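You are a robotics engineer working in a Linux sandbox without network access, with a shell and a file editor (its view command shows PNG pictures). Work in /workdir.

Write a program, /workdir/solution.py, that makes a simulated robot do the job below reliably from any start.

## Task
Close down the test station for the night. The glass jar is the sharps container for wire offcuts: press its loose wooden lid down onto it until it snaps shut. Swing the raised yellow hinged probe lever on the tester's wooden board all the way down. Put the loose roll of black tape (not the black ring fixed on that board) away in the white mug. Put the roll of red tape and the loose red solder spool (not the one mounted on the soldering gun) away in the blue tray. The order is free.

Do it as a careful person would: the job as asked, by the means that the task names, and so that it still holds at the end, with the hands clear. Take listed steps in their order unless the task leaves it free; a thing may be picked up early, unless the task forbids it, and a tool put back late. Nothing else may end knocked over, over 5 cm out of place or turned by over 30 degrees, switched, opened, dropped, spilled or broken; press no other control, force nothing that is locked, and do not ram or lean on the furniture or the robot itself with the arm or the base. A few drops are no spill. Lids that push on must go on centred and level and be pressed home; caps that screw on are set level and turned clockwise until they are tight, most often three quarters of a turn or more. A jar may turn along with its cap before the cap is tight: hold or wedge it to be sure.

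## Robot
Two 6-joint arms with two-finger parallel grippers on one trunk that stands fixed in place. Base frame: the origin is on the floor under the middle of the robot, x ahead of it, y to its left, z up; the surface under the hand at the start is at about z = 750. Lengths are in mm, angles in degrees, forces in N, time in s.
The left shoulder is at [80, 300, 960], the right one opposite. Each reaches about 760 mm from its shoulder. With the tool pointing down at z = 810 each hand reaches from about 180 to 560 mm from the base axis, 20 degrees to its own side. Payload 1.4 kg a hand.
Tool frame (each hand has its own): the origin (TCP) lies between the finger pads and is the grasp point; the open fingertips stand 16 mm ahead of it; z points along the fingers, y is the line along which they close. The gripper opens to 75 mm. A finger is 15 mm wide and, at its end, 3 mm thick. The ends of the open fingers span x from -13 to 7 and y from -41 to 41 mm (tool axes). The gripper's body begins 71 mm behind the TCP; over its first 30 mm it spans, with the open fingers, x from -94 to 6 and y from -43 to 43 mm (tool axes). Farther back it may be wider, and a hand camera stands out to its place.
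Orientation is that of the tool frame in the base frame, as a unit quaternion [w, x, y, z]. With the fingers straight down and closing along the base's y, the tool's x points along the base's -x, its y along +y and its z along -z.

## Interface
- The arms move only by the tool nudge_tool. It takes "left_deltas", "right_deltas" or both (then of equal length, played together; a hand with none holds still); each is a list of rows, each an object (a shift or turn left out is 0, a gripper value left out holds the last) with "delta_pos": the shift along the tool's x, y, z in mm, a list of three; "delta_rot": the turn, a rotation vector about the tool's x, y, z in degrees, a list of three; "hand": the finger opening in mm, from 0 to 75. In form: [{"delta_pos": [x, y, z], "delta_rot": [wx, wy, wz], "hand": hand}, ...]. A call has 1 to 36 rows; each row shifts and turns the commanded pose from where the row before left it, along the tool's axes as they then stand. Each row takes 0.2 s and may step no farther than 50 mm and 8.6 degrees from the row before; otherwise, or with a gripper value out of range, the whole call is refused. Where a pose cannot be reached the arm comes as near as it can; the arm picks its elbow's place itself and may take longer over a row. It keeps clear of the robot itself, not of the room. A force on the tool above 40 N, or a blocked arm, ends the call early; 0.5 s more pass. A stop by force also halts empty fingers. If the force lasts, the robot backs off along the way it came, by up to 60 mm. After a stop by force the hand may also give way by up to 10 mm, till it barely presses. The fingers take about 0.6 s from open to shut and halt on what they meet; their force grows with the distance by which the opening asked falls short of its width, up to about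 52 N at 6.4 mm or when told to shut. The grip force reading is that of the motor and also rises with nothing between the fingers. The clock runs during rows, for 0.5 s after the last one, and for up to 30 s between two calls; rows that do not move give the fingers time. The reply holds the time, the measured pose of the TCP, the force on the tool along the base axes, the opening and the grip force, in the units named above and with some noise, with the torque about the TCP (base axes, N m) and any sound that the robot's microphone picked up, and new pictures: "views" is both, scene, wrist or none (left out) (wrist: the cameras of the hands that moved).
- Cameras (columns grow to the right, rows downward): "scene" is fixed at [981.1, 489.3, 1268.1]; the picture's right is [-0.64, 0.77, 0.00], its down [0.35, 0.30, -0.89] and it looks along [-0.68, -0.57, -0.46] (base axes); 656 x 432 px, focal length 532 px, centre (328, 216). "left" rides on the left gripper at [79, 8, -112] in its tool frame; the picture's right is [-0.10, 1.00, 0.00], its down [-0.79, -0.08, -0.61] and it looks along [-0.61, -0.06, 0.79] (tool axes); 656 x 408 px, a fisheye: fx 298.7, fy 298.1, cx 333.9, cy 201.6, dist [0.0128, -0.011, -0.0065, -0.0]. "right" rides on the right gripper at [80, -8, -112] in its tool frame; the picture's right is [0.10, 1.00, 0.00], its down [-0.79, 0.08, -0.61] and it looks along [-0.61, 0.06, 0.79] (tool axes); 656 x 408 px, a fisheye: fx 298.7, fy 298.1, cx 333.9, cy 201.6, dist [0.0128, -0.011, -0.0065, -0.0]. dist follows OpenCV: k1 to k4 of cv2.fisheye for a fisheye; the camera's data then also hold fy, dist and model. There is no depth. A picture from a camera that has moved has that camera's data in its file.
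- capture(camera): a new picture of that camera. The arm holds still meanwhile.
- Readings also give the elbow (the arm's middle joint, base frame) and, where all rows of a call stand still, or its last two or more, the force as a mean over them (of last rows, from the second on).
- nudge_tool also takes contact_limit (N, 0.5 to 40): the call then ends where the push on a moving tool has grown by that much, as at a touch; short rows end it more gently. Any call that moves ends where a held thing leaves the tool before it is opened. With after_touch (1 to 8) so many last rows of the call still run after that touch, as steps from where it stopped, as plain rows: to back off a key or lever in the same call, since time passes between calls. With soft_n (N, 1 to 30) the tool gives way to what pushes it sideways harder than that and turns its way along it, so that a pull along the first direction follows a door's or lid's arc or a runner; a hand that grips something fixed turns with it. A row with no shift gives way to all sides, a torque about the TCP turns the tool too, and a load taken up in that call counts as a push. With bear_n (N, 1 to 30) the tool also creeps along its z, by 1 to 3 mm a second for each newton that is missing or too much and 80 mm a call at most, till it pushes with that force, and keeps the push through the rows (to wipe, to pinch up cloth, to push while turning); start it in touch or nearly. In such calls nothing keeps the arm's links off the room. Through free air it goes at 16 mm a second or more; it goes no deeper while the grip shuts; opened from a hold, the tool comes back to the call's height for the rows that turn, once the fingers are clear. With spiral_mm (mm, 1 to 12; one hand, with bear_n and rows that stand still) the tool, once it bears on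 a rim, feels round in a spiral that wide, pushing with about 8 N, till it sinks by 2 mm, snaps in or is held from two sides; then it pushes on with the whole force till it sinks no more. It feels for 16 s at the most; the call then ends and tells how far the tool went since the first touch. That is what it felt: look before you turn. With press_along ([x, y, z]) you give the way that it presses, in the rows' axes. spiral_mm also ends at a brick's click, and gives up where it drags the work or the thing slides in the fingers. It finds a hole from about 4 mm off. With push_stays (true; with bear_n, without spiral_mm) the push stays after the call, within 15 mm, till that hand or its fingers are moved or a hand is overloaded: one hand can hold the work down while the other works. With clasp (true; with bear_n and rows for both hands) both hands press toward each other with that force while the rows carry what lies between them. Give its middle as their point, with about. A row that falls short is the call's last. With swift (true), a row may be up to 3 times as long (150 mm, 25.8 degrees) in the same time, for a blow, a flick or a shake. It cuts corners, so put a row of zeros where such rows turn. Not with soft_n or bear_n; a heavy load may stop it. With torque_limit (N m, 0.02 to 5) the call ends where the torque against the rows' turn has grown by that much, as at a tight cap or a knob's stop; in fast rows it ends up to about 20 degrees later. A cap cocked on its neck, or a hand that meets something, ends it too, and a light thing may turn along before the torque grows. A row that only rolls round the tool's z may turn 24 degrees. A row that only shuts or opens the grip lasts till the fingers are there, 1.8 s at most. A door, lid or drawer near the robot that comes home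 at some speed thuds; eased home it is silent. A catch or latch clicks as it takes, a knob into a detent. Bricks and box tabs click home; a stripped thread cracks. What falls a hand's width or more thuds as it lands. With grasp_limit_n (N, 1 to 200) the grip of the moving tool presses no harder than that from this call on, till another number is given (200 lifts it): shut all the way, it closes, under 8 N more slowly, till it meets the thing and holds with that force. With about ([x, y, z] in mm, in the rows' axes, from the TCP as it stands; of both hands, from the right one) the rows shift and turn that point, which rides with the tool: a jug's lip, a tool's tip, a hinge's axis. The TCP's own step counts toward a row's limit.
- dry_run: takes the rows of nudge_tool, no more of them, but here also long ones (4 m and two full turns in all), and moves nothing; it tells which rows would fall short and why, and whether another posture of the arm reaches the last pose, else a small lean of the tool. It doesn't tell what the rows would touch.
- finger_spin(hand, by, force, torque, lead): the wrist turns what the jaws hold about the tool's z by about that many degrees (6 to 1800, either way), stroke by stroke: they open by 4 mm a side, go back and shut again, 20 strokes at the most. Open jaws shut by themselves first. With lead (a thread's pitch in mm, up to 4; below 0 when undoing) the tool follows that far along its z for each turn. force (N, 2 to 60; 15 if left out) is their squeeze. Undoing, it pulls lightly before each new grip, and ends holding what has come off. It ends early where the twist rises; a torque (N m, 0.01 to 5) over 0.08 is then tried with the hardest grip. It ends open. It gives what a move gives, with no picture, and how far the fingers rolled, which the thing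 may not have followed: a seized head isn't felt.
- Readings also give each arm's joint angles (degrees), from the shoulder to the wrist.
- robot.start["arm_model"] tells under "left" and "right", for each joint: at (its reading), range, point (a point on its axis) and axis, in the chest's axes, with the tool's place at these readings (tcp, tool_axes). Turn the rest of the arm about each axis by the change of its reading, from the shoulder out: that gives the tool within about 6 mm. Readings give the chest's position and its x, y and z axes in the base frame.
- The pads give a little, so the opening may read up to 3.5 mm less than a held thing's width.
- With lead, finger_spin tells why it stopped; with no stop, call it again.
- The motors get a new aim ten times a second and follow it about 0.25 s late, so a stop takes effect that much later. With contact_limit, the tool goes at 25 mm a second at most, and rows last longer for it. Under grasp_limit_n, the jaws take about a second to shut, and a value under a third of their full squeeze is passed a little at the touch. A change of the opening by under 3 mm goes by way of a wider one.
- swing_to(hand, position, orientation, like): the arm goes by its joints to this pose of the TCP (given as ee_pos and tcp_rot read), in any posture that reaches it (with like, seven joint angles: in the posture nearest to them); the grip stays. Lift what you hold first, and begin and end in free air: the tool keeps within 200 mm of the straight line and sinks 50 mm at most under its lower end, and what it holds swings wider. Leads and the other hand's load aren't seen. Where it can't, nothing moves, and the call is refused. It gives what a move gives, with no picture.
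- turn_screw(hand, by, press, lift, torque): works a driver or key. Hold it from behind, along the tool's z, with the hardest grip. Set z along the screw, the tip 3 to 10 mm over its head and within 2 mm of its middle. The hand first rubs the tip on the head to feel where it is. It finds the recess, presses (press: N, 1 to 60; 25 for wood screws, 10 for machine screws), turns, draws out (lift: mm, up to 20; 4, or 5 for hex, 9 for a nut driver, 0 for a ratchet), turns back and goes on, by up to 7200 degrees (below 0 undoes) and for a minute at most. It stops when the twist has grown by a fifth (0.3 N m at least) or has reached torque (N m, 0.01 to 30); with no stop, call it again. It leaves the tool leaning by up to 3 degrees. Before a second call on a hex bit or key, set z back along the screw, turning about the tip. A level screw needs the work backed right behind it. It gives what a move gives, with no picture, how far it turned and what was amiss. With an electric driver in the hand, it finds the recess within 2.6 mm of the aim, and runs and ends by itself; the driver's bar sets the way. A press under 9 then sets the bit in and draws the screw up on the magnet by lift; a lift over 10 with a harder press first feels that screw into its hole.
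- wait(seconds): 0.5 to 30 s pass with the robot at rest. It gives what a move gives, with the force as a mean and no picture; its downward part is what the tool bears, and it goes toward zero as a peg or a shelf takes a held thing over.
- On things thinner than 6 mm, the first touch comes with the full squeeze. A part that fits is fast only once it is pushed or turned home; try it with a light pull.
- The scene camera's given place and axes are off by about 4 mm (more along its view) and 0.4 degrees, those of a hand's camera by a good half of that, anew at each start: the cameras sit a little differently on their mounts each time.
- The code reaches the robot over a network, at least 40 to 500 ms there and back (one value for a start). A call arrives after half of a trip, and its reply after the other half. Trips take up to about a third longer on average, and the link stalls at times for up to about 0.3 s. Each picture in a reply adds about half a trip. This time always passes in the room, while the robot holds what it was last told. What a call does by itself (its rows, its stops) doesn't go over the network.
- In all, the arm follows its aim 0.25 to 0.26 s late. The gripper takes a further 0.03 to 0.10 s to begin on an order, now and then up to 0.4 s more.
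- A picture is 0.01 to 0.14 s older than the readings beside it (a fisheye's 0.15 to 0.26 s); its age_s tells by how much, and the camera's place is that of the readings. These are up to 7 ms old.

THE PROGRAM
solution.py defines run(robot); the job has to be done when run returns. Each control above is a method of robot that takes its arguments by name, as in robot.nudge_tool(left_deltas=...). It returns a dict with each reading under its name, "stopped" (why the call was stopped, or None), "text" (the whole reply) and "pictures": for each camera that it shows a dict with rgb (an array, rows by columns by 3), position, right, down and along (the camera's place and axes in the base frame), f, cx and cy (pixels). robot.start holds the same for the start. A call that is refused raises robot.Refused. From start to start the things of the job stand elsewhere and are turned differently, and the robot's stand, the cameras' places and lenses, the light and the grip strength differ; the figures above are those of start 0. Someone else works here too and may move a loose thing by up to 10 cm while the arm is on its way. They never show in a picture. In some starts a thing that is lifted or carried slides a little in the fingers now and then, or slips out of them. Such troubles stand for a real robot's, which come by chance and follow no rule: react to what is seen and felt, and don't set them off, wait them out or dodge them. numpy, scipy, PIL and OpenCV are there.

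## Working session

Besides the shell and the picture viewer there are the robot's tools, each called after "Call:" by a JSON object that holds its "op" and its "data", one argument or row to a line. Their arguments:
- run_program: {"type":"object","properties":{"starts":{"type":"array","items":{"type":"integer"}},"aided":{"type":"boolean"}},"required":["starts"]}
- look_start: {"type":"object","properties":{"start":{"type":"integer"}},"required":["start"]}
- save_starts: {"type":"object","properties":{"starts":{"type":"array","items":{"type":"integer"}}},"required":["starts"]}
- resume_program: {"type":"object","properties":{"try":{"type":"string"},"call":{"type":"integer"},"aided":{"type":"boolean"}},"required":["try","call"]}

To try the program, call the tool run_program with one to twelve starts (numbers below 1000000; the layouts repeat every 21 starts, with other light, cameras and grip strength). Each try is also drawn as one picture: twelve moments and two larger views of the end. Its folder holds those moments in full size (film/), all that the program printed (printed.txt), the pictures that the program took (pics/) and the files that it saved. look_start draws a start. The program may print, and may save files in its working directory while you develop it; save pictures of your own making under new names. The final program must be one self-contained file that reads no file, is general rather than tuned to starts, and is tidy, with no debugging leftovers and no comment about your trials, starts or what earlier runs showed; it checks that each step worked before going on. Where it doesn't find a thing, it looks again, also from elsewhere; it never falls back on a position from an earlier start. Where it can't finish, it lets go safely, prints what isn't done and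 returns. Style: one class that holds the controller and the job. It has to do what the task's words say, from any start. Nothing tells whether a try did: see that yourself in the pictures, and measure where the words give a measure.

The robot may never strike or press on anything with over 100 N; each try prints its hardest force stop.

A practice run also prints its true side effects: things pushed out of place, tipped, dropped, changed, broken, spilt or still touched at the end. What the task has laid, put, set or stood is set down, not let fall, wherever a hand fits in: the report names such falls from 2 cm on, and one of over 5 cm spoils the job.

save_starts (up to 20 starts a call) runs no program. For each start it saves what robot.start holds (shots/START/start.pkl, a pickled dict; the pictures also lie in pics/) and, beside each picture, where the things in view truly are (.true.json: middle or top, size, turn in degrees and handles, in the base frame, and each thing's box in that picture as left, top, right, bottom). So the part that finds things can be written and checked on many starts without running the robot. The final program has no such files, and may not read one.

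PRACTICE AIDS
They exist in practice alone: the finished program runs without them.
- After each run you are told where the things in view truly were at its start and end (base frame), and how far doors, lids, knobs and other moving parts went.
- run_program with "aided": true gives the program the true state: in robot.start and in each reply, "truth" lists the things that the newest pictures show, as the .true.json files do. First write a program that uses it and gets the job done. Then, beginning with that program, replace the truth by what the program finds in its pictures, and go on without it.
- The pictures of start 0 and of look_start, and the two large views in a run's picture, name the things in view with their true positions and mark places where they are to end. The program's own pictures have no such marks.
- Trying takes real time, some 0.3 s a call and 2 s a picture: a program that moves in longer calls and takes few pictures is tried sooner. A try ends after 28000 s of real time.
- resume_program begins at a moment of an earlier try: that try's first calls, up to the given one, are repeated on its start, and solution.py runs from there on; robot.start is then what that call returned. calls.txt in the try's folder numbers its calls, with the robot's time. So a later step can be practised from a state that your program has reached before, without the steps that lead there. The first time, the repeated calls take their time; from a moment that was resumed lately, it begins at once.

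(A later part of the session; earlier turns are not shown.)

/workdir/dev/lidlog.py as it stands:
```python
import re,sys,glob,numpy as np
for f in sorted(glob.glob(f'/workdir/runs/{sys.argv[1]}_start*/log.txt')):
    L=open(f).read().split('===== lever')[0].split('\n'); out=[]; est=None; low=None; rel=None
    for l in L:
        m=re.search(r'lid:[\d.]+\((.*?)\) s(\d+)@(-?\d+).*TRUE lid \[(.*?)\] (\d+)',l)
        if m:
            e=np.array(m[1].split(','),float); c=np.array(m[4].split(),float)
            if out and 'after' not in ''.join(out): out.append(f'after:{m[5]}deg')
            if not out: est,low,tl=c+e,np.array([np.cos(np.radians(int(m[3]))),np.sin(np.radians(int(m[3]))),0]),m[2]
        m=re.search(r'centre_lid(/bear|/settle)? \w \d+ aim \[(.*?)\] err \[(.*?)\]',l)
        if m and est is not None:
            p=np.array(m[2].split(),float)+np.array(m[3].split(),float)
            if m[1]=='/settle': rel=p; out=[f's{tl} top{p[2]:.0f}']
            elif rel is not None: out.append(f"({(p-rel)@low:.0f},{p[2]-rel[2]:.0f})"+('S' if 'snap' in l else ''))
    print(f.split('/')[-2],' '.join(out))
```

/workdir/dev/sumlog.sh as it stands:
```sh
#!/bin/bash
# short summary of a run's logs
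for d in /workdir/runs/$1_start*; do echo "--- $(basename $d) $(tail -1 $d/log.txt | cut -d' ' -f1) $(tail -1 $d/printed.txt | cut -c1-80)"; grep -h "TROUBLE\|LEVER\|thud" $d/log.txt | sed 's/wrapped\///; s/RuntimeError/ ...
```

```bash
cd /workdir/dev; cat p3.py | sed -n 1,420p
```

```text
# ---------------------------------------------------------------------------- the job

WORK_AREA = np.array([450.0, 0.0, TABLE]), 420.0  # middle and radius of the table within reach
# Where a hand goes to look over the table: x, y toward its own side, z, heading inward, tilt.
LOOKOUTS = ((350, 190, 1040, 15, 19), (330, 90, 990, 25, 8), (480, 170, 1000, 20, 28), (330, 330, 1010, -10, 14))
REST = np.array([300.0, 330.0, 980.0])
TRAVEL_HEIGHT = 925.0
# Least scores: of a thing seen again where it was, of a new find, and of a find that overrules
# a place which is out of view.
LIKELY, SURE, CERTAIN = 0.33, 0.44, 0.56
SURPRISING = 16.0  # squared standard deviations
GRASP_POINT = np.array([-0.5, 0.0, 7.0])  # in the tool frame: on the axis of a held roll or spool
LID_TOUCH = 39.5  # how far from its middle the lid is tipped level
ASKEW = 4.5  # a lid that slopes by more is not ready to be pressed
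ROUNDS, ATTEMPTS = 2, 4
# The Kalman filter's state: the errors of each arm's joint readings, the error of the scene
# camera's direction, and the position of each thing.
PART = {'left': slice(0, 6), 'right': slice(6, 12), 'scene': slice(12, 15),
        **{name: slice(15 + 3 * i, 18 + 3 * i) for i, name in enumerate(SHAPES)}}


class Station:
    """Drives the robot and does the job. A step that goes wrong raises RuntimeError and is tried again."""

    def __init__(self, robot):
        self.robot = robot
        self.state = robot.start
        self.estimate = np.zeros(15 + 3 * len(SHAPES))
        self.covariance = np.diag(np.square([1.0, 1.2, 1.2, 1.6, 1.6, 2.0] * 2 + [0.6] * 3 + [0] * 3 * len(SHAPES)))
        self.mounts = {hand: [] for hand in HANDS}  # how far each hand's camera was seen to sit off
        self.aim = {hand: self.pose(hand) for hand in HANDS}  # where each tool is meant to be
        self.told = dict(self.aim)  # the pose that its motors were given for that
        self.sag = {hand: np.zeros(6) for hand in HANDS}
        self.resting = set()
        self.sounds = []
        self.shapes = dict(SHAPES)
        self.things = {}  # the position and axes of each thing whose place is known
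        self.handle_votes = np.zeros(len(HANDLES))
        self.held = None
        self.grasps = []  # the place, hand and tool axes of each grasp that was begun
        self.done = set()

    # ------------------------------------------------------------------ moving

    def reading(self, hand):
        w, x, y, z = self.state[hand + '_tcp_rot']
        return np.array(self.state[hand + '_ee_pos'], float), Rotation.from_quat([x, y, z, w]).as_matrix()

    def joints(self, hand):
        """The true joint angles, as far as the readings' errors are known."""
        return inverse_kinematics(hand, *self.reading(hand)) + self.estimate[PART[hand]]

    def pose(self, hand):
        return forward_kinematics(hand, self.joints(hand))[:2]

    def opening(self, hand):
        return self.state[hand + '_grip_width']

    def reachable(self, hand, position, axes):
        q = inverse_kinematics(hand, position, axes) - self.estimate[PART[hand]]
        return bool(np.all(q > JOINT_MIN + JOINT_SPARE) and np.all(q < JOINT_MAX - JOINT_SPARE))

    def nudge(self, hand, rows, **options):
        """Play rows on one arm. If it is stopped, take its pose afresh and raise."""
        for first in range(0, len(rows), 36):
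            self.state = self.robot.nudge_tool(**{hand + '_deltas': rows[first:first + 36]}, **options)
            lines = self.state['text'].splitlines()
            self.sounds += [line for line in lines if line.startswith('heard')]
            trouble = self.state['stopped'] or next((line for line in lines if 'out of reach' in line), None)
            if trouble:
                self.aim[hand], self.told[hand] = self.pose(hand), self.reading(hand)
                raise RuntimeError(trouble)

    def rows_to(self, hand, position, axes):
        """Rows that take the commanded pose to a new one."""
        start, start_axes = self.told[hand]
        shift, turn = position - start, rotation_vector(start_axes.T @ axes)
        count = int(max(np.linalg.norm(shift) / 48, np.linalg.norm(turn) / 8.4)) + 1
        self.told[hand] = position, axes
        return [{'delta_pos': (shift @ start_axes @ rot(turn * i / count) / count).tolist(),
                 'delta_rot': (turn / count).tolist()} for i in range(count)]

    def follow(self, hand, poses, step=28.0, press=0.0):
        """Go through poses along straight lines, within the joints' limits and allowing for their
        friction, sag and load. Press is a downward force, or one for each pose. Returns the joints'
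        error at the end."""
        self.resting.discard(hand)
        error, last, rows = self.estimate[PART[hand]], self.joints(hand), []
        weight = SHAPES[self.held.name].weight if self.held and self.held.hand == hand else 0.0
        for pose, force in zip(poses, np.broadcast_to(press, len(poses))):
            for position, axes in poses_between(self.aim[hand], pose, step):
                q = np.clip(inverse_kinematics(hand, position, axes), JOINT_MIN + error, JOINT_MAX + error)
                lead = JOINT_LAG * np.tanh((q - last) / 0.15) + press_offsets(hand, q, force - weight)
                rows += self.rows_to(hand, *forward_kinematics(hand, q + lead - error - self.sag[hand])[:2])
                last = q
            self.aim[hand] = pose
        self.nudge(hand, rows)
        return self.joints(hand) - last

    def move(self, hand, position, axes=None, **options):
        return self.follow(hand, [(position, self.aim[hand][1] if axes is None else axes)], **options)

    def settle(self, hand, position, axes=None, step=14.0, within=2.0):
        """Move through free air and correct till the tool is there."""
        for _ in range(4):
            error = self.move(hand, position, axes, step=step)
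            miss = np.linalg.norm((self.pose(hand)[0] - position) * [1, 1, 0.6])
            if miss > 14:
                raise RuntimeError('something is in the way')
            self.sag[hand] += 0.6 * np.clip(error, -1.5, 1.5)
            if miss < within:
                break

    def travel(self, hand, position, axes):
        """Go to a pose over the top of everything on the table, with the other arm out of the way."""
        for other in set(HANDS) - {hand}:
            self.rest(other)
        self.cross(hand, position, axes)

    def cross(self, hand, position, axes):
        start, start_axes = self.aim[hand]
        self.follow(hand, [(at_height(start, max(start[2], TRAVEL_HEIGHT)), start_axes),
                           (at_height(position, max(position[2], TRAVEL_HEIGHT)), axes), (position, axes)])

    def rest(self, hand):
        if hand not in self.resting:
            self.cross(hand, REST * [1, np.sign(SHOULDER[hand][1]), 1], tool_axes(0, 10))
            self.resting.add(hand)

    def grip(self, hand, opening, force=200):
        self.nudge(hand, [{'hand': float(opening)}], grasp_limit_n=force)
        return self.opening(hand)

    def fingertip(self, hand):
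        position, axes = self.pose(hand)
        return position + axes @ FINGERTIP

    def bear(self, hand, spot, force):
        """Press down with the fingertips at the height where they are, while going to a spot."""
        tip = at_height(spot, self.fingertip(hand)[2])
        self.move(hand, tip - self.aim[hand][1] @ FINGERTIP, step=2.0, press=force)

    # ------------------------------------------------------------------ seeing

    def view(self, camera):
        """A new picture, with its camera put where it truly is and what the hand hides marked."""
        view = make_view(self.robot.capture(camera=camera)['pictures'][camera])
        view.camera, view.estimate = camera, self.estimate.copy()
        if camera == 'scene':
            view.axes = view.axes @ rot(self.estimate[PART[camera]]).T
            view.pivots, view.hinges = view.position, np.eye(3)
            return view
        read_position, read_axes = self.reading(camera)
        position, axes, view.pivots, view.hinges = forward_kinematics(camera, self.joints(camera))
        view.position = position + axes @ read_axes.T @ (view.position - read_position)
        view.axes = view.axes @ read_axes @ axes.T
        opening, mounts = self.opening(camera), self.mounts[camera]
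        if opening > 70 and not self.held:
            fingers = fit_shape(view, fingers_shape(opening), position, axes, [2.5, 2.5, 2.5, 0, 0, 0])
            mounts.append((*(fingers.position - position) @ axes, fingers.score ** 6))
        if mounts:
            view.position = view.position - axes @ np.average(mounts, 0, np.array(mounts)[:, 3] + 1e-9)[:3]
        body = box_points((-94, 6), (-60, 0, 60), (-68, -110))
        for points in (finger_points(opening, 1), finger_points(opening, -1), body):
            cover(view, position + points @ axes.T)
        if self.held and self.held.hand == camera:
            self.see_held(view, position, axes)
        return view

    def see_held(self, view, position, axes):
        """See how the held thing now lies in the fingers, and mark what it hides."""
        held, shape = self.held, SHAPES[self.held.name]
        fit = fit_shape(view, shape, position + axes @ held.offset, axes @ held.turn, [3, 3, 4, 6, 6, 6])
        if fit.score > LIKELY:
            held.offset, held.turn = (fit.position - position) @ axes, axes.T @ fit.axes
        cover(view, position + self.load_points() @ axes.T)

    def slopes(self, view, name, point):
        """How the gap between a point seen and the named thing changes with the filter's state."""
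        slopes = np.zeros((3, len(self.estimate)))
        slopes[:, PART[view.camera]] = np.radians(np.cross(view.hinges, point - view.pivots)).T
        slopes[:, PART[name]] = -np.eye(3)
        return slopes

    def upright(self, name):
        """The axes of a thing that stands on the table."""
        return rot([0, 0, bearing(self.things[name].axes[:, 0])])

    def track(self, view, name, shape):
        """Fit a shape where its thing is expected."""
        thing = self.things[name]
        slopes = self.slopes(view, name, thing.position)
        doubt = np.minimum(2 + np.sqrt(np.diag(slopes @ self.covariance @ slopes.T)), 14)
        lean = 0.25 * doubt[2]
        axes = thing.axes if name == 'lid' else self.upright(name)
        return fit_shape(view, shape, thing.position, axes, np.r_[doubt, np.hypot(shape.slack / 4, (lean, lean, 0))])

    def spot(self, view, name):
        """The best fit of a thing in a picture, where it was or where it may have got to, or None."""
        shape, fits, area, needed = self.shapes[name], [], WORK_AREA, SURE
        if name in self.things:
            area = self.things[name].position, 125.0
            in_view = sample(view.seen, project(view, area[0] + circle(shape.radius, 0, 12))[None]).mean()
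            needed = SURE if in_view > 0.6 else CERTAIN
            if in_view > 0:
                fits += [fit for fit in [self.track(view, name, shape)] if fit.score > LIKELY]
            if in_view > 0 and name == 'tray' and not (fits and fits[0].score > CERTAIN):
                fits += [fit for fit in [slid_tray(view, area[0], self.upright(name))] if fit.score > SURE]
        if shape is SHAPES[name]:
            height_doubt = 0.0 if view.camera == 'scene' else 5.0 if len(self.mounts[view.camera]) > 1 else 10.0
            fits += [fit for fit in find_shape(view, shape, *area, height_doubt) if fit.score > needed]
        return max(fits, key=lambda fit: fit.score, default=None)

    def surprise(self, view, name, fit):
        """For a fit: its squared distance from the estimate in standard deviations, and the filter's
        estimate and covariance once it is taken in."""
        ray, slopes = fit.position - view.position, self.slopes(view, name, fit.position)
        gap = fit.position - view.estimate[PART[name]] + slopes @ (self.estimate - view.estimate)
        across = 0.7 + np.linalg.norm(ray) / 300
        noise = (across ** 2 * np.eye(3) + 0.018 ** 2 * np.outer(ray, ray)) / max(fit.seen, 0.2) ** 2
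        weight = np.linalg.inv(slopes @ self.covariance @ slopes.T + noise)
        gain = self.covariance @ slopes.T @ weight
        return gap @ weight @ gap, self.estimate - gain @ gap, self.covariance - gain @ slopes @ self.covariance

    def place(self, name, position, axes, doubt):
        """Start afresh with where a thing is."""
        part = PART[name]
        self.things[name] = SimpleNamespace(position=position, axes=axes)
        self.estimate[part] = position
        self.covariance[part], self.covariance[:, part] = 0, 0
        self.covariance[part, part] = np.diag(np.square(doubt))

    def take_in(self, view, name, fit):
        """Bring the filter up to date with a fit. A thing that is not where it was has been moved:
        it rests on the table or in the tray or, failing that, on something else."""
        for height_doubt in (3.5 if name == 'lid' else 1.0, 40.0):
            if name in self.things and self.surprise(view, name, fit)[0] < SURPRISING:
                break
            floor = TRAY_FLOOR if name in ('red tape', 'spool', 'black tape') and self.over_tray(fit.position) else 0
            self.place(name, at_height(fit.position, SHAPES[name].z + floor), fit.axes, (100, 100, height_doubt))
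        _, self.estimate, self.covariance = self.surprise(view, name, fit)
        self.things[name].axes = fit.axes
        for known, thing in self.things.items():
            thing.position = self.estimate[PART[known]].copy()

    def look(self, camera):
        """Take a picture and bring the things up to date; returns the fits of those seen in it."""
        if camera in HANDS:
            self.covariance[PART[camera], PART[camera]] += 0.1 ** 2 * np.eye(6)
        view = self.view(camera)
        left_out = self.held and self.held.name, camera == 'scene' and 'tray'  # the jar hides the tray there
        fits = {name: self.spot(view, name) for name in SHAPES if name not in left_out}
        fits = {name: fit for name, fit in fits.items() if fit}
        seen = {name: fit for name, fit in fits.items()
                if not any(other.score > fit.score and np.linalg.norm(other.position - fit.position) < 30
                           for rival, other in fits.items() if 'tray' not in (name, rival))}
        surprises = {name: self.surprise(view, name, seen[name])[0] for name in seen if name in self.things}
        if sum(surprise > SURPRISING for surprise in surprises.values()) > 1:  # rather, the camera is off
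            self.covariance[PART[camera], PART[camera]] += 4 * np.eye(len(view.hinges))
        seen = {name: fit for name, fit in seen.items() if fit.score > SURE or surprises[name] < SURPRISING}
        for name in sorted(seen, key=lambda name: surprises.get(name, np.inf)):
            self.take_in(view, name, seen[name])
        if 'mug' in seen:
            self.handle_votes += handle_evidence(view, seen['mug'].position)
        return seen

    def look_out(self, hand, x, y, z, heading, tilt):
        side = np.sign(SHOULDER[hand][1])
        self.grip(hand, FULL_OPENING)
        self.travel(hand, np.array([x, side * y, z], float), tool_axes(-side * heading, tilt))
        return self.look(hand)

    def look_from_afar(self):
        for hand in HANDS:
            self.rest(hand)
        return self.look('scene')

    def locate(self, name):
        """Look from one place after another till a thing is found."""
        for lookout, hand in itertools.product(LOOKOUTS, HANDS):
            if name not in self.things and hand == HANDS[0]:
                self.look_from_afar()
            if name not in self.things:
                self.look_out(hand, *lookout)
        if name not in self.things:
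            raise RuntimeError(f'the {name} is not to be seen')
        return self.things[name]

    def sight(self, hand, name):
        """See a thing with the hand's camera, or else forget where it was."""
        if name not in self.look(hand):
            self.things.pop(name, None)
            raise RuntimeError(f'the {name} is not where it was')
        return self.things[name]

    def close_in(self, hand, name, axes, goal, back):
        """Come up along the fingers' line to a distance back from where goal() wants the tool, and
        look again from there. Raises if the thing has been moved meanwhile."""
        for _ in range(3):
            expected = goal()
            self.settle(hand, expected - back * axes[:, 2], axes)
            self.sight(hand, name)
            off = np.linalg.norm(goal() - expected)
            if off > 25:
                raise RuntimeError(f'the {name} has been moved')
            if off < 5:
                break

    # ------------------------------------------------------------------ keeping clear

    def posts(self, without=()):
        """The trunk and the things as upright cylinders (x, y, radius, top)."""
        posts = list(TRUNK)
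        for name, thing in self.things.items():
            shape = self.shapes[name]
            if name in without:
                continue
            if name == 'tray':
                posts += [(x, y, 2.0, TABLE + shape.height) for x, y, _ in thing.position + TRAY_RIM @ thing.axes.T]
            elif name == 'lever':
                points = (self.lever_point(shape.angle, along, 10) for along in range(0, 81, 20))
                posts += [(x, y, 20.0, z + 18) for x, y, z in points]
            elif name == 'lid':
                posts.append((*thing.position[:2], shape.radius, TABLE + (101 if name in self.done else shape.height)))
            else:
                posts.append((*thing.position[:2], shape.radius, thing.position[2] + shape.height / 2))
            if name == 'mug':
                posts += [(x, y, 12.0, z + 8) for x, y, z in thing.position + HANDLES[self.handle_votes.argmax()]]
        return np.array(posts)

    @staticmethod
    def crowding(points, posts):
        """A cost for coming near the posts."""
        room = clearance(points, posts)
        return max(0.0, 20 - room) ** 2 / 6 if room > -1 else np.inf

    def stance(self, hands, heading, point, offset, tilts, stray=0):
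        """A hand and tool axes, as near as may be to the heading and the first tilt, that reach a
        point with the offset in the tool frame and can draw back from it."""
        for aside, tilt, hand in itertools.product(sorted(range(-stray, stray + 1, 10), key=abs), tilts, hands):
            axes = tool_axes(heading + aside, tilt)
            position = point - axes @ offset
            if all(self.reachable(hand, position + shift, axes) for shift in (12 * UP, -60 * axes[:, 2])):
                return hand, axes
        raise RuntimeError('it is out of reach')

    @staticmethod
    def nearest_hands(point):
        return sorted(HANDS, key=lambda hand: distance(point, SHOULDER[hand]))

    # ------------------------------------------------------------------ the lid

    def snapped(self):
        return any('snap' in sound for sound in self.sounds)

    def close_lid(self):
        self.look_from_afar()
        lid = self.locate('lid')
        hands = self.nearest_hands(lid.position)
        if slope(lid.axes[:, 2]) > ASKEW:
            hands = [self.centre_lid(hands)]
        self.press_lid(hands[0])

    def centre_lid(self, hands):
        """A lid that hangs askew in the jar's mouth jams when pressed. Tip it level by its high edge,
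        then draw it across the rim till it drops in. Returns the hand that did it."""
        def goal():
            axes_of_lid = rot([0, 0, bearing(normal)]) @ rot([0, slope(normal), 0])
            return self.things['lid'].position + axes_of_lid @ [-LID_TOUCH, 0, 12] - axes @ FINGERTIP

        normal = self.things['lid'].axes[:, 2]
        top = self.things['lid'].position + 25 * UP - 40 * direction(bearing(normal))
        hand, axes = self.stance(hands, bearing(normal), top, FINGERTIP, range(20, 42, 3), 40)
        self.grip(hand, 0)
        self.travel(hand, goal() - 90 * axes[:, 2], axes)
        nearer = self.sight(hand, 'lid').axes[:, 2]
        if slope(nearer) < ASKEW:
            return hand
        normal = normal + nearer
        self.close_in(hand, 'lid', axes, goal, 35)
        self.settle(hand, goal() + 5 * UP, step=6.0, within=1.2)
        low = direction(bearing(normal))
        level = goal() - slope(normal) / 19 * (7 * low + 10 * UP)
        self.follow(hand, [(goal(), axes), (level, axes)], step=2.5)
        spot = level + axes @ FINGERTIP
        for _ in range(2):
            self.bear(hand, spot, 4.5)
        start = self.fingertip(hand)
        for drawn in range(4, 48, 3):
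            tip = self.fingertip(hand)
            if self.snapped() or tip[2] < min(start[2], spot[2] + 4) - 5 or (tip - start) @ low > 22:
                break
            self.bear(hand, spot + drawn * low, 4.5)
        self.move(hand, self.pose(hand)[0] + 30 * UP - 8 * low, step=8.0)
        self.place('lid', at_height(self.things['lid'].position + 6 * low, SHAPES['lid'].z - 2), np.eye(3), (8, 8, 4))
        return hand

    def press_lid(self, hand):
        """Press on the lid's middle till it snaps."""
        def goal():
            return self.things['lid'].position + 12.5 * UP - axes @ (FINGERTIP + [3, 0, 0])

        centre = self.things['lid'].position
        hand, axes = self.stance([hand], bearing(centre - SHOULDER[hand]), centre + 20 * UP,
                                 FINGERTIP, range(16, 50, 3))
        self.grip(hand, 0)
        self.travel(hand, goal() - 85 * axes[:, 2], axes)
        if slope(self.sight(hand, 'lid').axes[:, 2]) > ASKEW:
            raise RuntimeError('the lid is still askew')
        self.close_in(hand, 'lid', axes, goal, 45)
        self.settle(hand, goal() + 12 * UP)
        self.move(hand, goal(), step=6.0)
        for force in (5, 10, 15, 22, 28):
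            self.bear(hand, goal() + axes @ FINGERTIP, force)
            if force >= 15 and self.snapped():
                break
        self.bear(hand, goal() + axes @ FINGERTIP, 0)
        self.move(hand, goal() - 80 * axes[:, 2], step=14.0)
        if slope(self.sight(hand, 'lid').axes[:, 2]) > ASKEW or not self.snapped():
```

```bash
cd /workdir/dev; cat p3.py | sed -n 420,760p
```

```text
        if slope(self.sight(hand, 'lid').axes[:, 2]) > ASKEW or not self.snapped():
            raise RuntimeError('the lid has not snapped shut')

    # ------------------------------------------------------------------ the lever

    def lever_point(self, angle, along=LEVER_LENGTH, above=22.0):
        """A point that rides on the lever at an angle; by default, where its peg is held."""
        return self.things['lever'].position + self.upright('lever') @ rot([0, -angle, 0]) @ [along, 0, above]

    def see_lever(self, hand):
        """See the angle at which the lever stands."""
        view = self.view(hand)
        score, angle = max((self.track(view, 'lever', lever_shape(angle)).score, angle)
                           for angle in range(0, LEVER_RAISED + 1, 5))
        if score < LIKELY:
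            raise RuntimeError('the lever is not to be seen')
        self.shapes['lever'] = lever_shape(angle)
        return angle

    def lower_lever(self):
        """Hold the lever by its peg and guide it down along its arc."""
        def goal():
            return self.lever_point(self.shapes['lever'].angle) - axes @ hold

        def stance(hands):
            return self.stance(hands, bearing(-self.things['lever'].axes[:, 0]),
                               self.lever_point(self.shapes['lever'].angle), hold, range(14, 42, 3), 20)

        def overlook():
            return self.lever_point(0, 95, 150) - axes @ hold

        hold = np.array([1.0, 0.0, 8.5])
        hand, axes = stance(self.nearest_hands(self.locate('lever').position))
        self.grip(hand, 42)
        self.travel(hand, overlook(), axes)
        if self.shapes['lever'].angle < LEVER_RAISED and self.see_lever(hand) <= 5:
            return
        self.look(hand)
        hand, axes = stance([hand])
        self.move(hand, goal() - 70 * axes[:, 2], axes)
        self.close_in(hand, 'lever', axes, goal, 32)
        self.settle(hand, goal(), step=8.0)
        if not 7 < self.grip(hand, 0, force=12) < 24:
            raise RuntimeError('the fingers missed the lever')
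        angles = [*range(self.shapes['lever'].angle - 5, 10, -5), 10, 7, 5, 3, 2, 1, 0, -1, -2, -3]
        self.shapes['lever'] = lever_shape(LEVER_RAISED - 5)
        self.follow(hand, [(self.lever_point(angle) - axes @ hold, axes) for angle in angles], step=8.0)
        forces = [*np.linspace(0.3, 7.5, 25), 6, 4, 2, 1]  # the hinge is stiff: ease it home
        self.follow(hand, [self.aim[hand]] * len(forces), press=forces)
        self.grip(hand, 36)
        self.follow(hand, [(self.aim[hand][0] + 50 * UP, axes), (overlook(), axes)], step=16.0)
        if self.see_lever(hand) > 5:
            raise RuntimeError('the lever is not down')

    # ------------------------------------------------------------------ putting things away

    def load_points(self):
        """Points on the held thing, in the tool frame."""
        shape = SHAPES[self.held.name]
        return self.held.offset + cylinder(shape.radius, -shape.height / 2, shape.height / 2)[::2] @ self.held.turn.T

    @staticmethod
    def grasp_position(name, centre, axes):
        """Where the tool takes a thing with that centre: its fingertips just clear of the table."""
        lowest = axes @ (FINGERTIP + [5, 0, 0])
        return at_height(centre - axes @ GRASP_POINT, centre[2] - SHAPES[name].height / 2 + 3 - lowest[2])

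    def tray_places(self, name, hand, tilt):
        """(cost, centre, axes) of the ways to set a thing down in the tray. The end that is nearer
        to what is still to come is kept free."""
        tray, shape, posts = self.things['tray'], SHAPES[name], self.posts(without=[name])
        to_come = [self.things[other].position for other in {'red tape', 'spool'} - {name} - self.done
                   if other in self.things]
        fingers = hand_points(2 * shape.radius + 10)
        for x, y in itertools.product((-56, -44, 44, 56), (0, -13, 13, -26, 26)):
            centre = tray.position + tray.axes @ [x, y, 0]
            centre[2] = shape.z + TRAY_FLOOR
            cost = self.crowding(centre + circle(shape.radius, -shape.height / 2, 16), posts)
            cost -= sum(0.3 * (distance(centre, other) - distance(tray.position, other)) for other in to_come)
            for aside in range(-60, 61, 20) if np.isfinite(cost) else ():
                axes = tool_axes(bearing(centre - SHOULDER[hand]) + aside, tilt)
                position = self.grasp_position(name, centre, axes)
                if self.reachable(hand, position, axes) and self.reachable(hand, position + 50 * UP, axes):
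                    yield cost + self.crowding(position + fingers @ axes.T, posts) + 0.04 * abs(aside), centre, axes

    def mouth(self):
        return self.things['mug'].position + SHAPES['mug'].height / 2 * UP

    def mug_places(self, name, hand, tilt):
        """(cost, centre, axes) of the ways to hold a thing over the mug, tilted no more than need be."""
        centre, posts, fingers = self.mouth(), self.posts(without=[name, 'mug']), hand_points(FULL_OPENING)
        for aside in range(-30, 31, 15):
            for more in range(0, 49, 2):
                axes = tool_axes(bearing(centre - SHOULDER[hand]) + aside, tilt + more)
                position = centre + 15 * UP - axes @ GRASP_POINT
                if all(self.reachable(hand, position + shift, axes) for shift in (0, 32 * UP, -60 * axes[:, 2])):
                    cost = self.crowding(position + fingers @ axes.T, posts)
                    yield cost + 0.25 * more + 0.1 * abs(aside), centre, axes
                    break

    def places(self, name, into, hand, tilt):
        return {'tray': self.tray_places, 'mug': self.mug_places}[into](name, hand, tilt)

    def best_place(self, into):
        """Where the held thing is to go, and the tool's axes there."""
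        held = self.held
        places = [(cost + 0.05 * distance(centre, self.aim[held.hand][0]), centre, axes)
                  for cost, centre, axes in self.places(held.name, into, held.hand, held.tilt) if np.isfinite(cost)]
        if not places:
            raise RuntimeError(f'there is no room in the {into} within reach')
        return min(places, key=lambda place: place[0])[1:]

    def repetition(self, centre, hand, axes):
        """A cost for grasping a thing that still lies at a place in a way that was tried there before."""
        return sum(max(0.0, 25 - np.linalg.norm(rotation_vector(axes.T @ tried)))
                   for place, by, tried in self.grasps if by == hand and distance(place, centre) < 15)

    def plan_pick(self, name, into):
        """The hand, tilt and tool axes that take a thing with most room, and also reach where it goes."""
        centre, posts, fingers = self.things[name].position, self.posts(without=[name]), hand_points(FULL_OPENING)
        plans = []
        for hand, tilt in itertools.product(HANDS, range(12, 49, 6)):
            picks = []
            for aside in range(-75, 76, 15):
                axes = tool_axes(bearing(centre - SHOULDER[hand]) + aside, tilt)
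                position = self.grasp_position(name, centre, axes)
                if all(self.reachable(hand, position + shift, axes) for shift in (0, 45 * UP, -110 * axes[:, 2])):
                    points = np.concatenate([position + (fingers - [0, 0, back]) @ axes.T for back in (0, 20, 45, 80)])
                    cost = self.crowding(points, posts) + self.repetition(centre, hand, axes)
                    picks.append((cost + 0.3 * tilt + 0.05 * abs(aside), axes))
            if picks:
                cost, axes = min(picks, key=lambda pick: pick[0])
                cost += min((place[0] for place in self.places(name, into, hand, tilt)), default=np.inf)
                plans.append((cost + 0.02 * distance(centre, SHOULDER[hand]), hand, tilt, axes))
        plans = [plan for plan in plans if np.isfinite(plan[0])]
        if not plans:
            raise RuntimeError(f'the {name} is out of reach')
        return min(plans, key=lambda plan: plan[0])[1:]

    def pick(self, name, into):
        def goal():
            return self.grasp_position(name, self.things[name].position, axes)

        self.locate(into)
        self.locate(name)
        for _ in range(3):
            hand, tilt, axes = self.plan_pick(name, into)
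            expected = goal()
            self.grip(hand, FULL_OPENING)
            self.travel(hand, expected - 130 * axes[:, 2], axes)
            self.sight(hand, name)
            if distance(goal(), expected) < 15:
                break
        self.grasps.append((self.things[name].position, hand, axes))
        self.close_in(hand, name, axes, goal, 40)
        position, thing = goal(), self.things[name]
        if clearance(position + hand_points(FULL_OPENING) @ axes.T, self.posts(without=[name])) < -3:
            raise RuntimeError(f'something has been put next to the {name}')
        self.move(hand, position, step=7.0)
        if self.pose(hand)[0][2] > position[2] + 8:
            raise RuntimeError(f'the fingers came down on the {name}')
        if abs(self.grip(hand, 0) - 2 * SHAPES[name].radius + 3) > 6:
            raise RuntimeError(f'the fingers missed the {name}')
        self.held = SimpleNamespace(name=name, hand=hand, tilt=tilt, taken=self.aim[hand], turn=axes.T,
                                    offset=(thing.position - position) @ axes)
        del self.things[name]
        self.move(hand, position + 20 * UP, step=7.0)
        self.check_hold()

    def check_hold(self):
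        if self.opening(self.held.hand) < 12:
            raise RuntimeError(f'the {self.held.name} has slipped out')

    def carry(self, position, axes):
        """Take the held thing to a pose by the lowest way that is clear, in case it slips."""
        hand, posts = self.held.hand, self.posts()
        points = np.r_[hand_points(self.opening(hand)), self.load_points()]

        def room(poses):
            return min(clearance(where + points @ how.T, posts) for where, how in poses)

        start, start_axes = self.aim[hand]
        middle, middle_axes = poses_between((start, start_axes), (position, axes), count=2)[0]
        across = direction(bearing(position - start) + 90)
        for rise, swerve in itertools.product(range(0, 140, 10), (0, 15, -15, 30, -30)):
            z = max(start[2], position[2]) + rise
            way = [(at_height(start, z), start_axes), (at_height(middle + swerve * across, z), middle_axes),
                   (at_height(position, z), axes)]
            needed = min(14.0, room(way[:1]), room(way[2:])) - 1
            if room(poses_between(*way[:2], 15) + poses_between(*way[1:], 15)) > max(needed, 4):
                break
        self.follow(hand, way + [(position, axes)], step=20.0)
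        self.check_hold()

    def set_down(self, position):
        """Lower the held thing till it stands; tells whether the tool has come down to the position."""
        hand = self.held.hand
        self.move(hand, position - 2 * UP, step=6.0, press=SHAPES[self.held.name].weight)
        self.check_hold()
        return self.pose(hand)[0][2] < position[2] + 10

    def let_go(self):
        self.grip(self.held.hand, min(self.opening(self.held.hand) + 12, FULL_OPENING))
        self.held = None

    def over_tray(self, point):
        tray = self.things.get('tray')
        return bool(tray) and bool(np.all(np.abs((point - tray.position) @ tray.axes)[:2] < (74, 44)))

    def in_tray(self, name):
        position = self.things[name].position
        return self.over_tray(position) and position[2] < SHAPES[name].z + TRAY_FLOOR + 10

    def put_in_tray(self, name):
        def place():
            centre, axes = self.best_place('tray')
            lowest = (self.load_points() @ axes.T)[:, 2].min()
            return centre, at_height(centre - axes @ self.held.offset, TABLE + TRAY_FLOOR - lowest), axes

        self.locate('tray')
        self.locate(name)
        if self.in_tray(name):
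            return
        self.pick(name, 'tray')
        hand = self.held.hand
        centre, position, axes = place()
        for _ in range(3):
            self.carry(position + 42 * UP, axes)
            self.sight(hand, 'tray')
            centre, position, axes = place()
            if distance(position, self.aim[hand][0]) < 15:
                break
        self.settle(hand, position + 34 * UP, axes, within=3.0)
        if not self.set_down(position):
            self.move(hand, position + 45 * UP, step=10.0)
            raise RuntimeError(f'something lies under the {name}')
        self.let_go()
        self.place(name, centre, np.eye(3), (4, 4, 1))
        self.follow(hand, [(position + 40 * UP, axes), (position + 40 * UP - 110 * axes[:, 2], axes)], step=16.0)
        self.sight(hand, name)
        if not self.in_tray(name):
            raise RuntimeError(f'the {name} is not in the tray')

    def put_in_mug(self, name):
        """The hand does not fit into the mug: it lets go with its fingertips just over the rim."""
        def goal():
            lowest = axes @ (FINGERTIP + [5, 0, 0])
            return at_height(self.mouth() - axes @ self.held.offset, self.mouth()[2] + 5 - lowest[2])

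        self.pick(name, 'mug')
        hand = self.held.hand
        for _ in range(4):
            expected, axes = self.best_place('mug')
            self.carry(goal() + 27 * UP, axes)
            self.sight(hand, 'mug')
            if distance(self.mouth(), expected) < 12:
                break
        self.settle(hand, goal() + 14 * UP, step=8.0, within=1.5)
        self.sight(hand, 'mug')
        self.settle(hand, goal() + 8 * UP, step=4.0, within=1.5)
        self.settle(hand, goal(), step=4.0)
        self.check_hold()
        for _ in range(4):  # fingers that have sunk into the mug cannot open, and must not stay spread
            if self.grip(hand, 72) > 69 or self.grip(hand, 45) < 50:
                break
            self.move(hand, self.aim[hand][0] + 5 * UP)
        self.held = None
        above = self.aim[hand][0] + 25 * UP
        self.follow(hand, [(above, axes), (above - 90 * axes[:, 2], axes)], step=14.0)
        if name in self.look(hand) and not self.in_mug(name):
            raise RuntimeError(f'the {name} is not in the mug')

    def in_mug(self, name):
        thing, mug = self.things[name], self.things['mug']
        return distance(thing.position, mug.position) < 25 and thing.position[2] < mug.position[2] + 25

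    # ------------------------------------------------------------------ the whole job

    def recover(self):
        """After a step went wrong: put back what is held, let go and draw the hands back."""
        if self.held and self.grip(self.held.hand, 0) > 12:
            position, axes = self.held.taken
            self.carry(position + 20 * UP, axes)
            self.set_down(position)
            self.let_go()
        self.held = None
        for hand in set(HANDS) - self.resting:
            if self.opening(hand) > 4:
                self.grip(hand, min(self.opening(hand) + 25, FULL_OPENING))
            position, axes = self.aim[hand]
            if position[2] < TRAVEL_HEIGHT:
                self.follow(hand, [(position + 25 * UP, axes), (position + 25 * UP - 50 * axes[:, 2], axes)], step=14.0)

    def inspect(self):
        """Look over the table with both hands, and take back what is not as it should be."""
        for hand in HANDS[::-1]:
            seen = self.look_out(hand, *LOOKOUTS[0])
            self.done -= {name for name in ('red tape', 'spool') if name in seen and not self.in_tray(name)}
            if 'black tape' in seen and not ('mug' in self.things and self.in_mug('black tape')):
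                self.done.discard('black tape')

    def attempt(self, label, step, *arguments):
        try:
            step(*arguments)
            return True
        except (RuntimeError, self.robot.Refused) as trouble:
            print(f'{label}: {trouble}')
            return False

    def see_through(self, name, *step):
        """Try a step till it has worked, getting clear after each failure."""
        for _ in range(ATTEMPTS):
            if name in self.done or self.attempt(name, *step):
                self.done.add(name)
                return
            for _ in range(ATTEMPTS):
                if self.attempt('recovery', self.recover):
                    break

    def close_down(self):
        steps = {'lid': (self.close_lid,), 'lever': (self.lower_lever,),
                 'red tape': (self.put_in_tray, 'red tape'), 'spool': (self.put_in_tray, 'spool'),
                 'black tape': (self.put_in_mug, 'black tape')}
        self.attempt('survey', self.inspect)
        for _ in range(ROUNDS):
            for name, step in steps.items():
                self.see_through(name, *step)
            self.attempt('inspection', self.inspect)
            if self.done == set(steps):
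                break
        for hand in HANDS:
            self.attempt('rest', self.rest, hand)
        undone = [name for name in steps if name not in self.done]
        print('Not done: ' + ', '.join(undone) if undone else 'The test station is closed down.')


def run(robot):
    Station(robot).close_down()
```

```bash
cd /workdir/dev; cat p1.py; cat hook.py
```

```text
"""Close down the test station: snap the jar's lid shut, lower the probe lever, and put the
black tape in the mug and the red tape and the solder spool in the tray.

Lengths are in mm, angles in degrees, forces in N. Positions are in the robot's base frame.
"""
import itertools
from types import SimpleNamespace

import cv2
import numpy as np
from scipy.ndimage import gaussian_filter1d
from scipy.spatial.transform import Rotation

TABLE = 750.0
UP = np.array([0.0, 0.0, 1.0])

# ---------------------------------------------------------------------------- arm and hand

HANDS = ('left', 'right')
SHOULDER = {'left': np.array([60.0, 300.0, 960.0]), 'right': np.array([60.0, -300.0, 960.0])}
SHOULDER_OFFSET, UPPER_ARM, FOREARM, WRIST_LINK, ELBOW_OFFSET = 20.0, 264.0, 252.2, 73.9, 13.75
WRIST_TO_TCP = np.array([44.0, 0.0, 166.4])
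# Joints: shoulder turn, shoulder pitch, elbow, wrist pitch, wrist side, wrist roll.
JOINT_MIN = np.array([-100.0, -40.0, 26.0, -85.0, -80.0, -113.0])
JOINT_MAX = np.array([100.0, 110.0, 165.0, 77.0, 80.0, 113.0])
JOINT_SPARE = np.array([3.0, 3.0, 9.0, 3.0, 3.0, 3.0])  # kept from the limits in planning
JOINT_STIFFNESS = np.array([80.0, 80.0, 80.0, 12.0, 12.0, 12.0])  # N m per radian
JOINT_LAG = np.array([0.2, 0.9, 0.2, 0.15, 0.25, 0.2])  # how far friction holds a joint back
FINGERTIP = np.array([2.0, 0.0, 16.0])
# Cross-sections of a finger along the tool's z: (z, least x, greatest x, thickness).
FINGER = np.array([(-70, -92, 7, 24), (-52, -92, 7, 24), (-40, -58, 7, 19), (-30, -44, 7, 14), (-20, -30.5, 7, 8.8),
                   (-12, -25.5, 7, 6.9), (-4, -20, 7, 5), (4, -13, 7, 3.7), (12, -6, 7, 2.5), (16, -0.5, 5, 2.7)])
FULL_OPENING = 75.0
# The robot's own crossbar and shoulders, as upright cylinders (x, y, radius, top).
TRUNK = [(-9837.0, 0.0, 10000.0, 862.0), (60.0, 300.0, 60.0, 1010.0), (60.0, -300.0, 60.0, 1010.0)]


def rot(vector):
    return Rotation.from_rotvec(np.radians(vector)).as_matrix()


def rotation_vector(matrix):
    return np.degrees(Rotation.from_matrix(matrix).as_rotvec())


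def direction(heading):
    return np.array([np.cos(np.radians(heading)), np.sin(np.radians(heading)), 0.0])


def bearing(vector):
    return float(np.degrees(np.arctan2(vector[1], vector[0])))


def slope(normal):
    """Angle between a vector and the vertical."""
    return float(np.degrees(np.arctan2(np.hypot(normal[0], normal[1]), normal[2])))


def distance(a, b):
    """Horizontal distance between two points."""
    return float(np.hypot(a[0] - b[0], a[1] - b[1]))


def at_height(point, z):
    return np.array([point[0], point[1], z], float)


def tool_axes(heading, tilt):
    """Fingers down, closing across the heading, and swung toward the heading by the tilt."""
    return rot([0, 0, heading]) @ rot([0, -tilt, 0]) @ np.diag([-1.0, 1.0, -1.0])


def poses_between(start, end, step=None, count=None):
    """Poses along the straight way from one pose to another, the last of them the end."""
    shift, turn = end[0] - start[0], rotation_vector(start[1].T @ end[1])
    count = count or int(max(np.linalg.norm(shift) / step, np.linalg.norm(turn) / 5.5)) + 1
    return [(start[0] + shift * share, start[1] @ rot(turn * share)) for share in np.arange(1, count + 1) / count]


def inverse_kinematics(hand, position, axes):
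    """Joint angles for a pose. Beyond the arm's reach the elbow comes out straight."""
    wrist = position - axes @ WRIST_TO_TCP - SHOULDER[hand]
    turn = bearing(wrist)
    out, z = direction(turn), axes[:, 2]
    side = np.arcsin(np.clip(z @ direction(turn + 90), -1, 1))
    pitch = np.arctan2(z @ out, z[2]) % (2 * np.pi)
    u = wrist @ out - SHOULDER_OFFSET - WRIST_LINK * np.sin(pitch)
    v = wrist[2] - WRIST_LINK * np.cos(pitch)
    cosine = (u * u + v * v - UPPER_ARM ** 2 - FOREARM ** 2) / (2 * UPPER_ARM * FOREARM)
    bend = np.arccos(np.clip(cosine, -1, 1))
    shoulder = np.arctan2(u, v) - np.arctan2(FOREARM * np.sin(bend), UPPER_ARM + FOREARM * np.cos(bend))
    elbow = bend + np.radians(ELBOW_OFFSET)
    unrolled = np.cos(pitch) * out - np.sin(pitch) * UP
    roll = np.arctan2(axes[:, 0] @ np.cross(z, unrolled), axes[:, 0] @ unrolled)
    return np.r_[turn, np.degrees([shoulder, elbow, pitch - shoulder - elbow, side, roll])]


def forward_kinematics(hand, q):
    """The tool's position and axes, and a point on and the direction of each joint's axis."""
    plane = rot([0, 0, q[0]])
    shoulder = SHOULDER[hand] + SHOULDER_OFFSET * plane[:, 0]
    elbow = shoulder + UPPER_ARM * (plane @ rot([0, q[1], 0]))[:, 2]
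    knuckle = elbow + FOREARM * (plane @ rot([0, q[1] + q[2] - ELBOW_OFFSET, 0]))[:, 2]
    link = plane @ rot([0, q[1] + q[2] + q[3], 0])
    wrist = knuckle + WRIST_LINK * link[:, 2]
    axes = link @ rot([-q[4], 0, 0]) @ rot([0, 0, q[5]])
    points = np.array([SHOULDER[hand], shoulder, elbow, knuckle, wrist, wrist])
    hinges = np.array([UP, plane[:, 1], plane[:, 1], plane[:, 1], -link[:, 0], axes[:, 2]])
    return wrist + axes @ WRIST_TO_TCP, axes, points, hinges


def press_offsets(hand, q, force):
    """How far each soft joint must be commanded past its angle for the fingertips to press down."""
    position, axes, points, hinges = forward_kinematics(hand, q)
    moments = np.cross(position + axes @ FINGERTIP - points, -force * UP) / 1000
    return np.degrees((hinges * moments).sum(1) / JOINT_STIFFNESS)


def box_points(xs, ys, zs):
    return np.array(list(itertools.product(xs, ys, zs)), float)


def finger_points(opening, side, sections=FINGER):
    """Points on one finger (side 1 or -1), in the tool frame."""
    return np.concatenate([box_points(np.linspace(low, high, 4), side * (opening / 2 + np.array([0, thickness])), [z])
                           for z, low, high, thickness in sections])


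def hand_points(opening):
    """Points on the fingers, the gripper's body and its camera, in the tool frame."""
    body = box_points(np.linspace(-94, 6, 5), np.linspace(-43, 43, 5), (-70, -95))
    camera = box_points((72, 104), (-24, 0, 24), (-106, -138))
    bracket = box_points((25, 50), (-10, 10), [-120])
    return np.concatenate([finger_points(opening, 1), finger_points(opening, -1), body, camera, bracket])


def clearance(points, posts):
    """Least distance from the points to upright cylinders, given as rows (x, y, radius, top)."""
    if len(posts) == 0:
        return np.inf
    aside = np.linalg.norm(points[:, None, :2] - posts[:, :2], axis=2) - posts[:, 2]
    above = points[:, None, 2] - posts[:, 3]
    outside = np.hypot(np.maximum(aside, 0), np.maximum(above, 0))
    return float((outside + np.minimum(np.maximum(aside, above), 0)).min())



import pickle, time, sys
np.set_printoptions(precision=1,suppress=True,linewidth=170)
def truths(L):
    T={}
    for t in L:
        n=t['name']; c=np.array(t['centre'],float)
        if n=='insulating tape': T.setdefault('tapes',[]).append(c)
        elif n=='probe lever': T['lever']=np.array(t['pivot']); T['angle']=t['now']
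        elif n=='lid': T[n]=c; T['tilt']=t['tilt']
        elif n=='glass storage jar': T['jar']=c
        elif n=='mug': T[n]=c-19*direction(t['yaw'])+[0,0,.5]; T['myaw']=t['yaw']%360
        elif n=='blue tray': T['tray']=c
        elif n=='solder spool': T['spool']=c
    return T
class Dev(Station):
    n=0; truth={}
    def log(s,*a):
        with open('log.txt','a') as f: print(f"[{s.state['clock']:.0f}]",*a,file=f)
    def __init__(s,robot):
        super().__init__(robot); cap=robot.capture; outer=s
        class R:
            def __getattr__(_,k): return getattr(robot,k)
            def capture(_,camera):
                r=cap(camera=camera); outer.n+=1
                d={'pic':r['pictures'][camera],'cam':camera,'tag':outer.tag,'state':{k:v for k,v in outer.state.items() if k not in('pictures','truth','arm_model')},'truth':r.get('truth',[]),'held':outer.held and dict(vars(outer.held)),
                   'mem':{k:getattr(outer,k) for k in('things','estimate','covariance','mounts','done','handle_votes')},'angle':outer.shapes['lever'].angle}
                pickle.dump(d,open(f'snap_{outer.n:03d}_{camera}.pkl','wb')); outer.truth=truths(r.get('truth',[])); return r
        s.robot=R(); s.tag=''
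    def nudge(s,hand,rows,**o):
        try: super().nudge(hand,rows,**o)
        finally:
            f=sys._getframe(1); names=[]
            while f and len(names)<5: names.append(f.f_code.co_name); f=f.f_back
            p,R=s.pose(hand); keys=('clock','_ee_pos','_tcp_rot','_contact_force','_mean force','_ft_torque','_grip_width','_grasp_force','_joint angles','_elbow','chest','joints allow')
            s.log('/'.join(n for n in names[::-1] if n not in('follow','move','attempt','close_down','run','nudge','see_through','wrapped')),hand[0],len(rows),'aim',s.aim[hand][0],'err',p-s.aim[hand][0],'w',s.opening(hand),*[l for l in s.state['text'].split('\n') if not any(k in l.split(':')[0] for k in keys)])
    def look(s,cam):
        seen=super().look(cam); out=[]; T=s.truth
        for k,v in seen.items():
            p=s.things[k].position; c=T.get('tapes',[]) if 'tape' in k else [T[k]] if k in T else []
            out.append(f"{k[:5]}:{v.score:.2f}"+('[%.0f,%.0f,%.0f]'%tuple(p) if not c else '(%.0f,%.0f,%.0f)'%tuple(min((p-x for x in c),key=np.linalg.norm)))+(f' s{slope(v.axes[:,2]):.0f}@{bearing(v.axes[:,2]):.0f}' if k=='lid' else ''))
        s.log(f'LOOK {s.n}',cam,*out,*([f"TRUE lid {T['lid']} {T['tilt']} jar {T.get('jar')}"] if s.tag=='lid' and 'lid' in T else []),*([f'HELD {s.held.offset} lean {slope(s.pose(cam)[1]@s.held.turn[:,2]):.0f}'] if s.held and cam==s.held.hand else [])); return seen
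    def place(s,name,position,axes,doubt):
        if name in s.things: s.log('PLACE',name,s.things[name].position,'->',position,doubt)
        super().place(name,position,axes,doubt)
    def see_lever(s,hand):
        a=super().see_lever(hand); s.log('LEVER',s.n,a,'true',s.truth.get('angle')); return a
    def attempt(s,label,step,*a):
        if label!='recovery': s.tag=label
        s.log('=====',label)
        def wrapped():
            try: step(*a)
            except Exception as e: s.log('TROUBLE',label,repr(e)); raise
        return super().attempt(label,wrapped)
    def plan_pick(s,name,into):
        t=time.process_time(); r=super().plan_pick(name,into); p=s.grasp_position(name,s.things[name].position,r[2])
        s.log('PLAN','handle',s.handle_votes.argmax()*6,s.truth.get('myaw'),r[0],'tilt',r[1],'head %.0f'%bearing(-r[2][:,0]),'clear %.0f'%clearance(p+hand_points(75)@r[2].T,s.posts([name])),'%.1fs'%(time.process_time()-t)); return r
def run(robot):
    Dev(robot).close_down()
```

```bash
cd /workdir/dev; ./sumlog.sh 024; python3 lidlog.py 024
```

```text
--- 024_start73 [220] The test station is closed down.
[41] TROUBLE lid ('stopped in row 2 (right hand): the force on the tool passed its limit at 40 N (the readings are from after the stop)')
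[106] LEVER 12 5 true -0.0
[198] put_in_mug/grip l 1 heard: thud stops so far: 1, the hardest at 40 N
--- 024_start74 [209] The test station is closed down.
[95] lower_lever r 29 heard: thud
[99] LEVER 11 5 true -0.0
--- 024_start75 [208] The test station is closed down.
[100] LEVER 11 5 true -0.0
--- 024_start76 [244] The test station is closed down.
[109] lower_lever r 29 heard: thud
[113] LEVER 11 0 true -0.0
--- 024_start77 [238] The test station is closed down.
[48] TROUBLE lid ('stopped in row 2 (right hand): the force on the tool passed its limit at 40 N (the readings are from after the stop)')
[115] LEVER 12 5 true -0.0
[216] put_in_mug/grip l 1 heard: thud stops so far: 1, the hardest at 40 N
--- 024_start78 [232] The test station is closed down.
[56] TROUBLE lid ('something is in the way')
[116] lower_lever r 29 heard: thud
[120] LEVER 13 5 true -0.0
--- 024_start79 [285] The test station is closed down.
[58] TROUBLE lid ('the lid is still askew')
[152] lower_lever r 29 heard: thud
[156] LEVER 15 0 true -0.0
--- 024_start80 [222] The test station is closed down.
[78] TROUBLE lever ('stopped in row 6 (right hand): the held thing left the tool')
[84] LEVER 11 80 true 76.1
[113] LEVER 14 5 true -0.0
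--- 024_start81 [200] The test station is closed down.
[91] LEVER 11 5 true -0.0
--- 024_start82 [240] The test station is closed down.
[58] TROUBLE lid ('something is in the way')
[60] TROUBLE recovery ('stopped in row 4 (right hand): the force on the tool passed its limit at 40 N (the readings are from after the stop)')
[125] LEVER 14 5 true -0.0
--- 024_start83 [211] The test station is closed down.
[93] lower_lever r 29 heard: thud
[96] LEVER 11 5 true -0.0
024_start73 s20 top888 (-4,-11) (-11,-15) (-12,-16) (-11,-16) (-11,-16) (-10,-16) (-7,-16) (-6,-25) after:0deg
024_start74 s19 top889 (-6,-11) (-12,-14) (-15,-16) (-14,-16) (-14,-16) (-13,-16) (-12,-16) (-8,-19) (-5,-25) (-12,10)S after:0deg
024_start75 s18 top886 (-4,-8) (-10,-10) (-10,-10) (-7,-10) (-7,-10) (-6,-10) (-6,-10) (-6,-10) (-5,-10) (3,-20) (-5,13)S after:1deg
024_start76 s18 top886 (-4,-8) (-7,-10) (-7,-11) (-4,-10) (-4,-10) (-3,-11) (-3,-11) (-2,-11) (-2,-11) (-1,-11) (-0,-11) (8,-20) (1,13)S after:0deg
024_start77 s18 top888 (-5,-10) (-10,-12) (-10,-13) (-12,-14) (-11,-14) (-9,-14) (-4,-12) (-3,-12) (-3,-12) (-2,-12) (4,-19) after:0deg
024_start78 s18 top889 (-5,-11) (-10,-14) (-13,-25) (-12,-27) (-11,-27) (-11,-27) (-11,-27) (-10,-27) (-9,-27) (-6,-27) (-0,-27) (3,-27) (5,-27) (11,-27) (3,3)S after:0deg
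024_start79 s18 top880 (-3,-2) (-8,-4) (-7,-5) (-3,-5) (-3,-5) (-3,-5) (-2,-5) (-2,-5) (3,-4) (8,-13) (1,19)S after:0deg
024_start80 s19 top888 (-5,-10) (-15,-18) (-16,-32) (-16,-38) (-22,-5) after:0deg
024_start81 s18 top888 (-5,-9) (-6,-10) (-8,-11) (-5,-11) (-5,-11) (-4,-11) (-4,-11) (-4,-12) (-3,-11) (-1,-11) (6,-11) (10,-20)S (3,11) after:0deg
024_start82 s17 top885 (-4,-7) (-16,-20) (-16,-24) (-16,-25) (-15,-25) (-15,-25) (-13,-25) (-10,-25) (-6,-25) (-4,-25) (-2,-25) (3,-25) (7,-25) (0,8) after:0deg
024_start83 s19 top890 (-6,-15) (-12,-19) (-14,-21) (-13,-21) (-11,-31) (-15,2)S after:0deg
```

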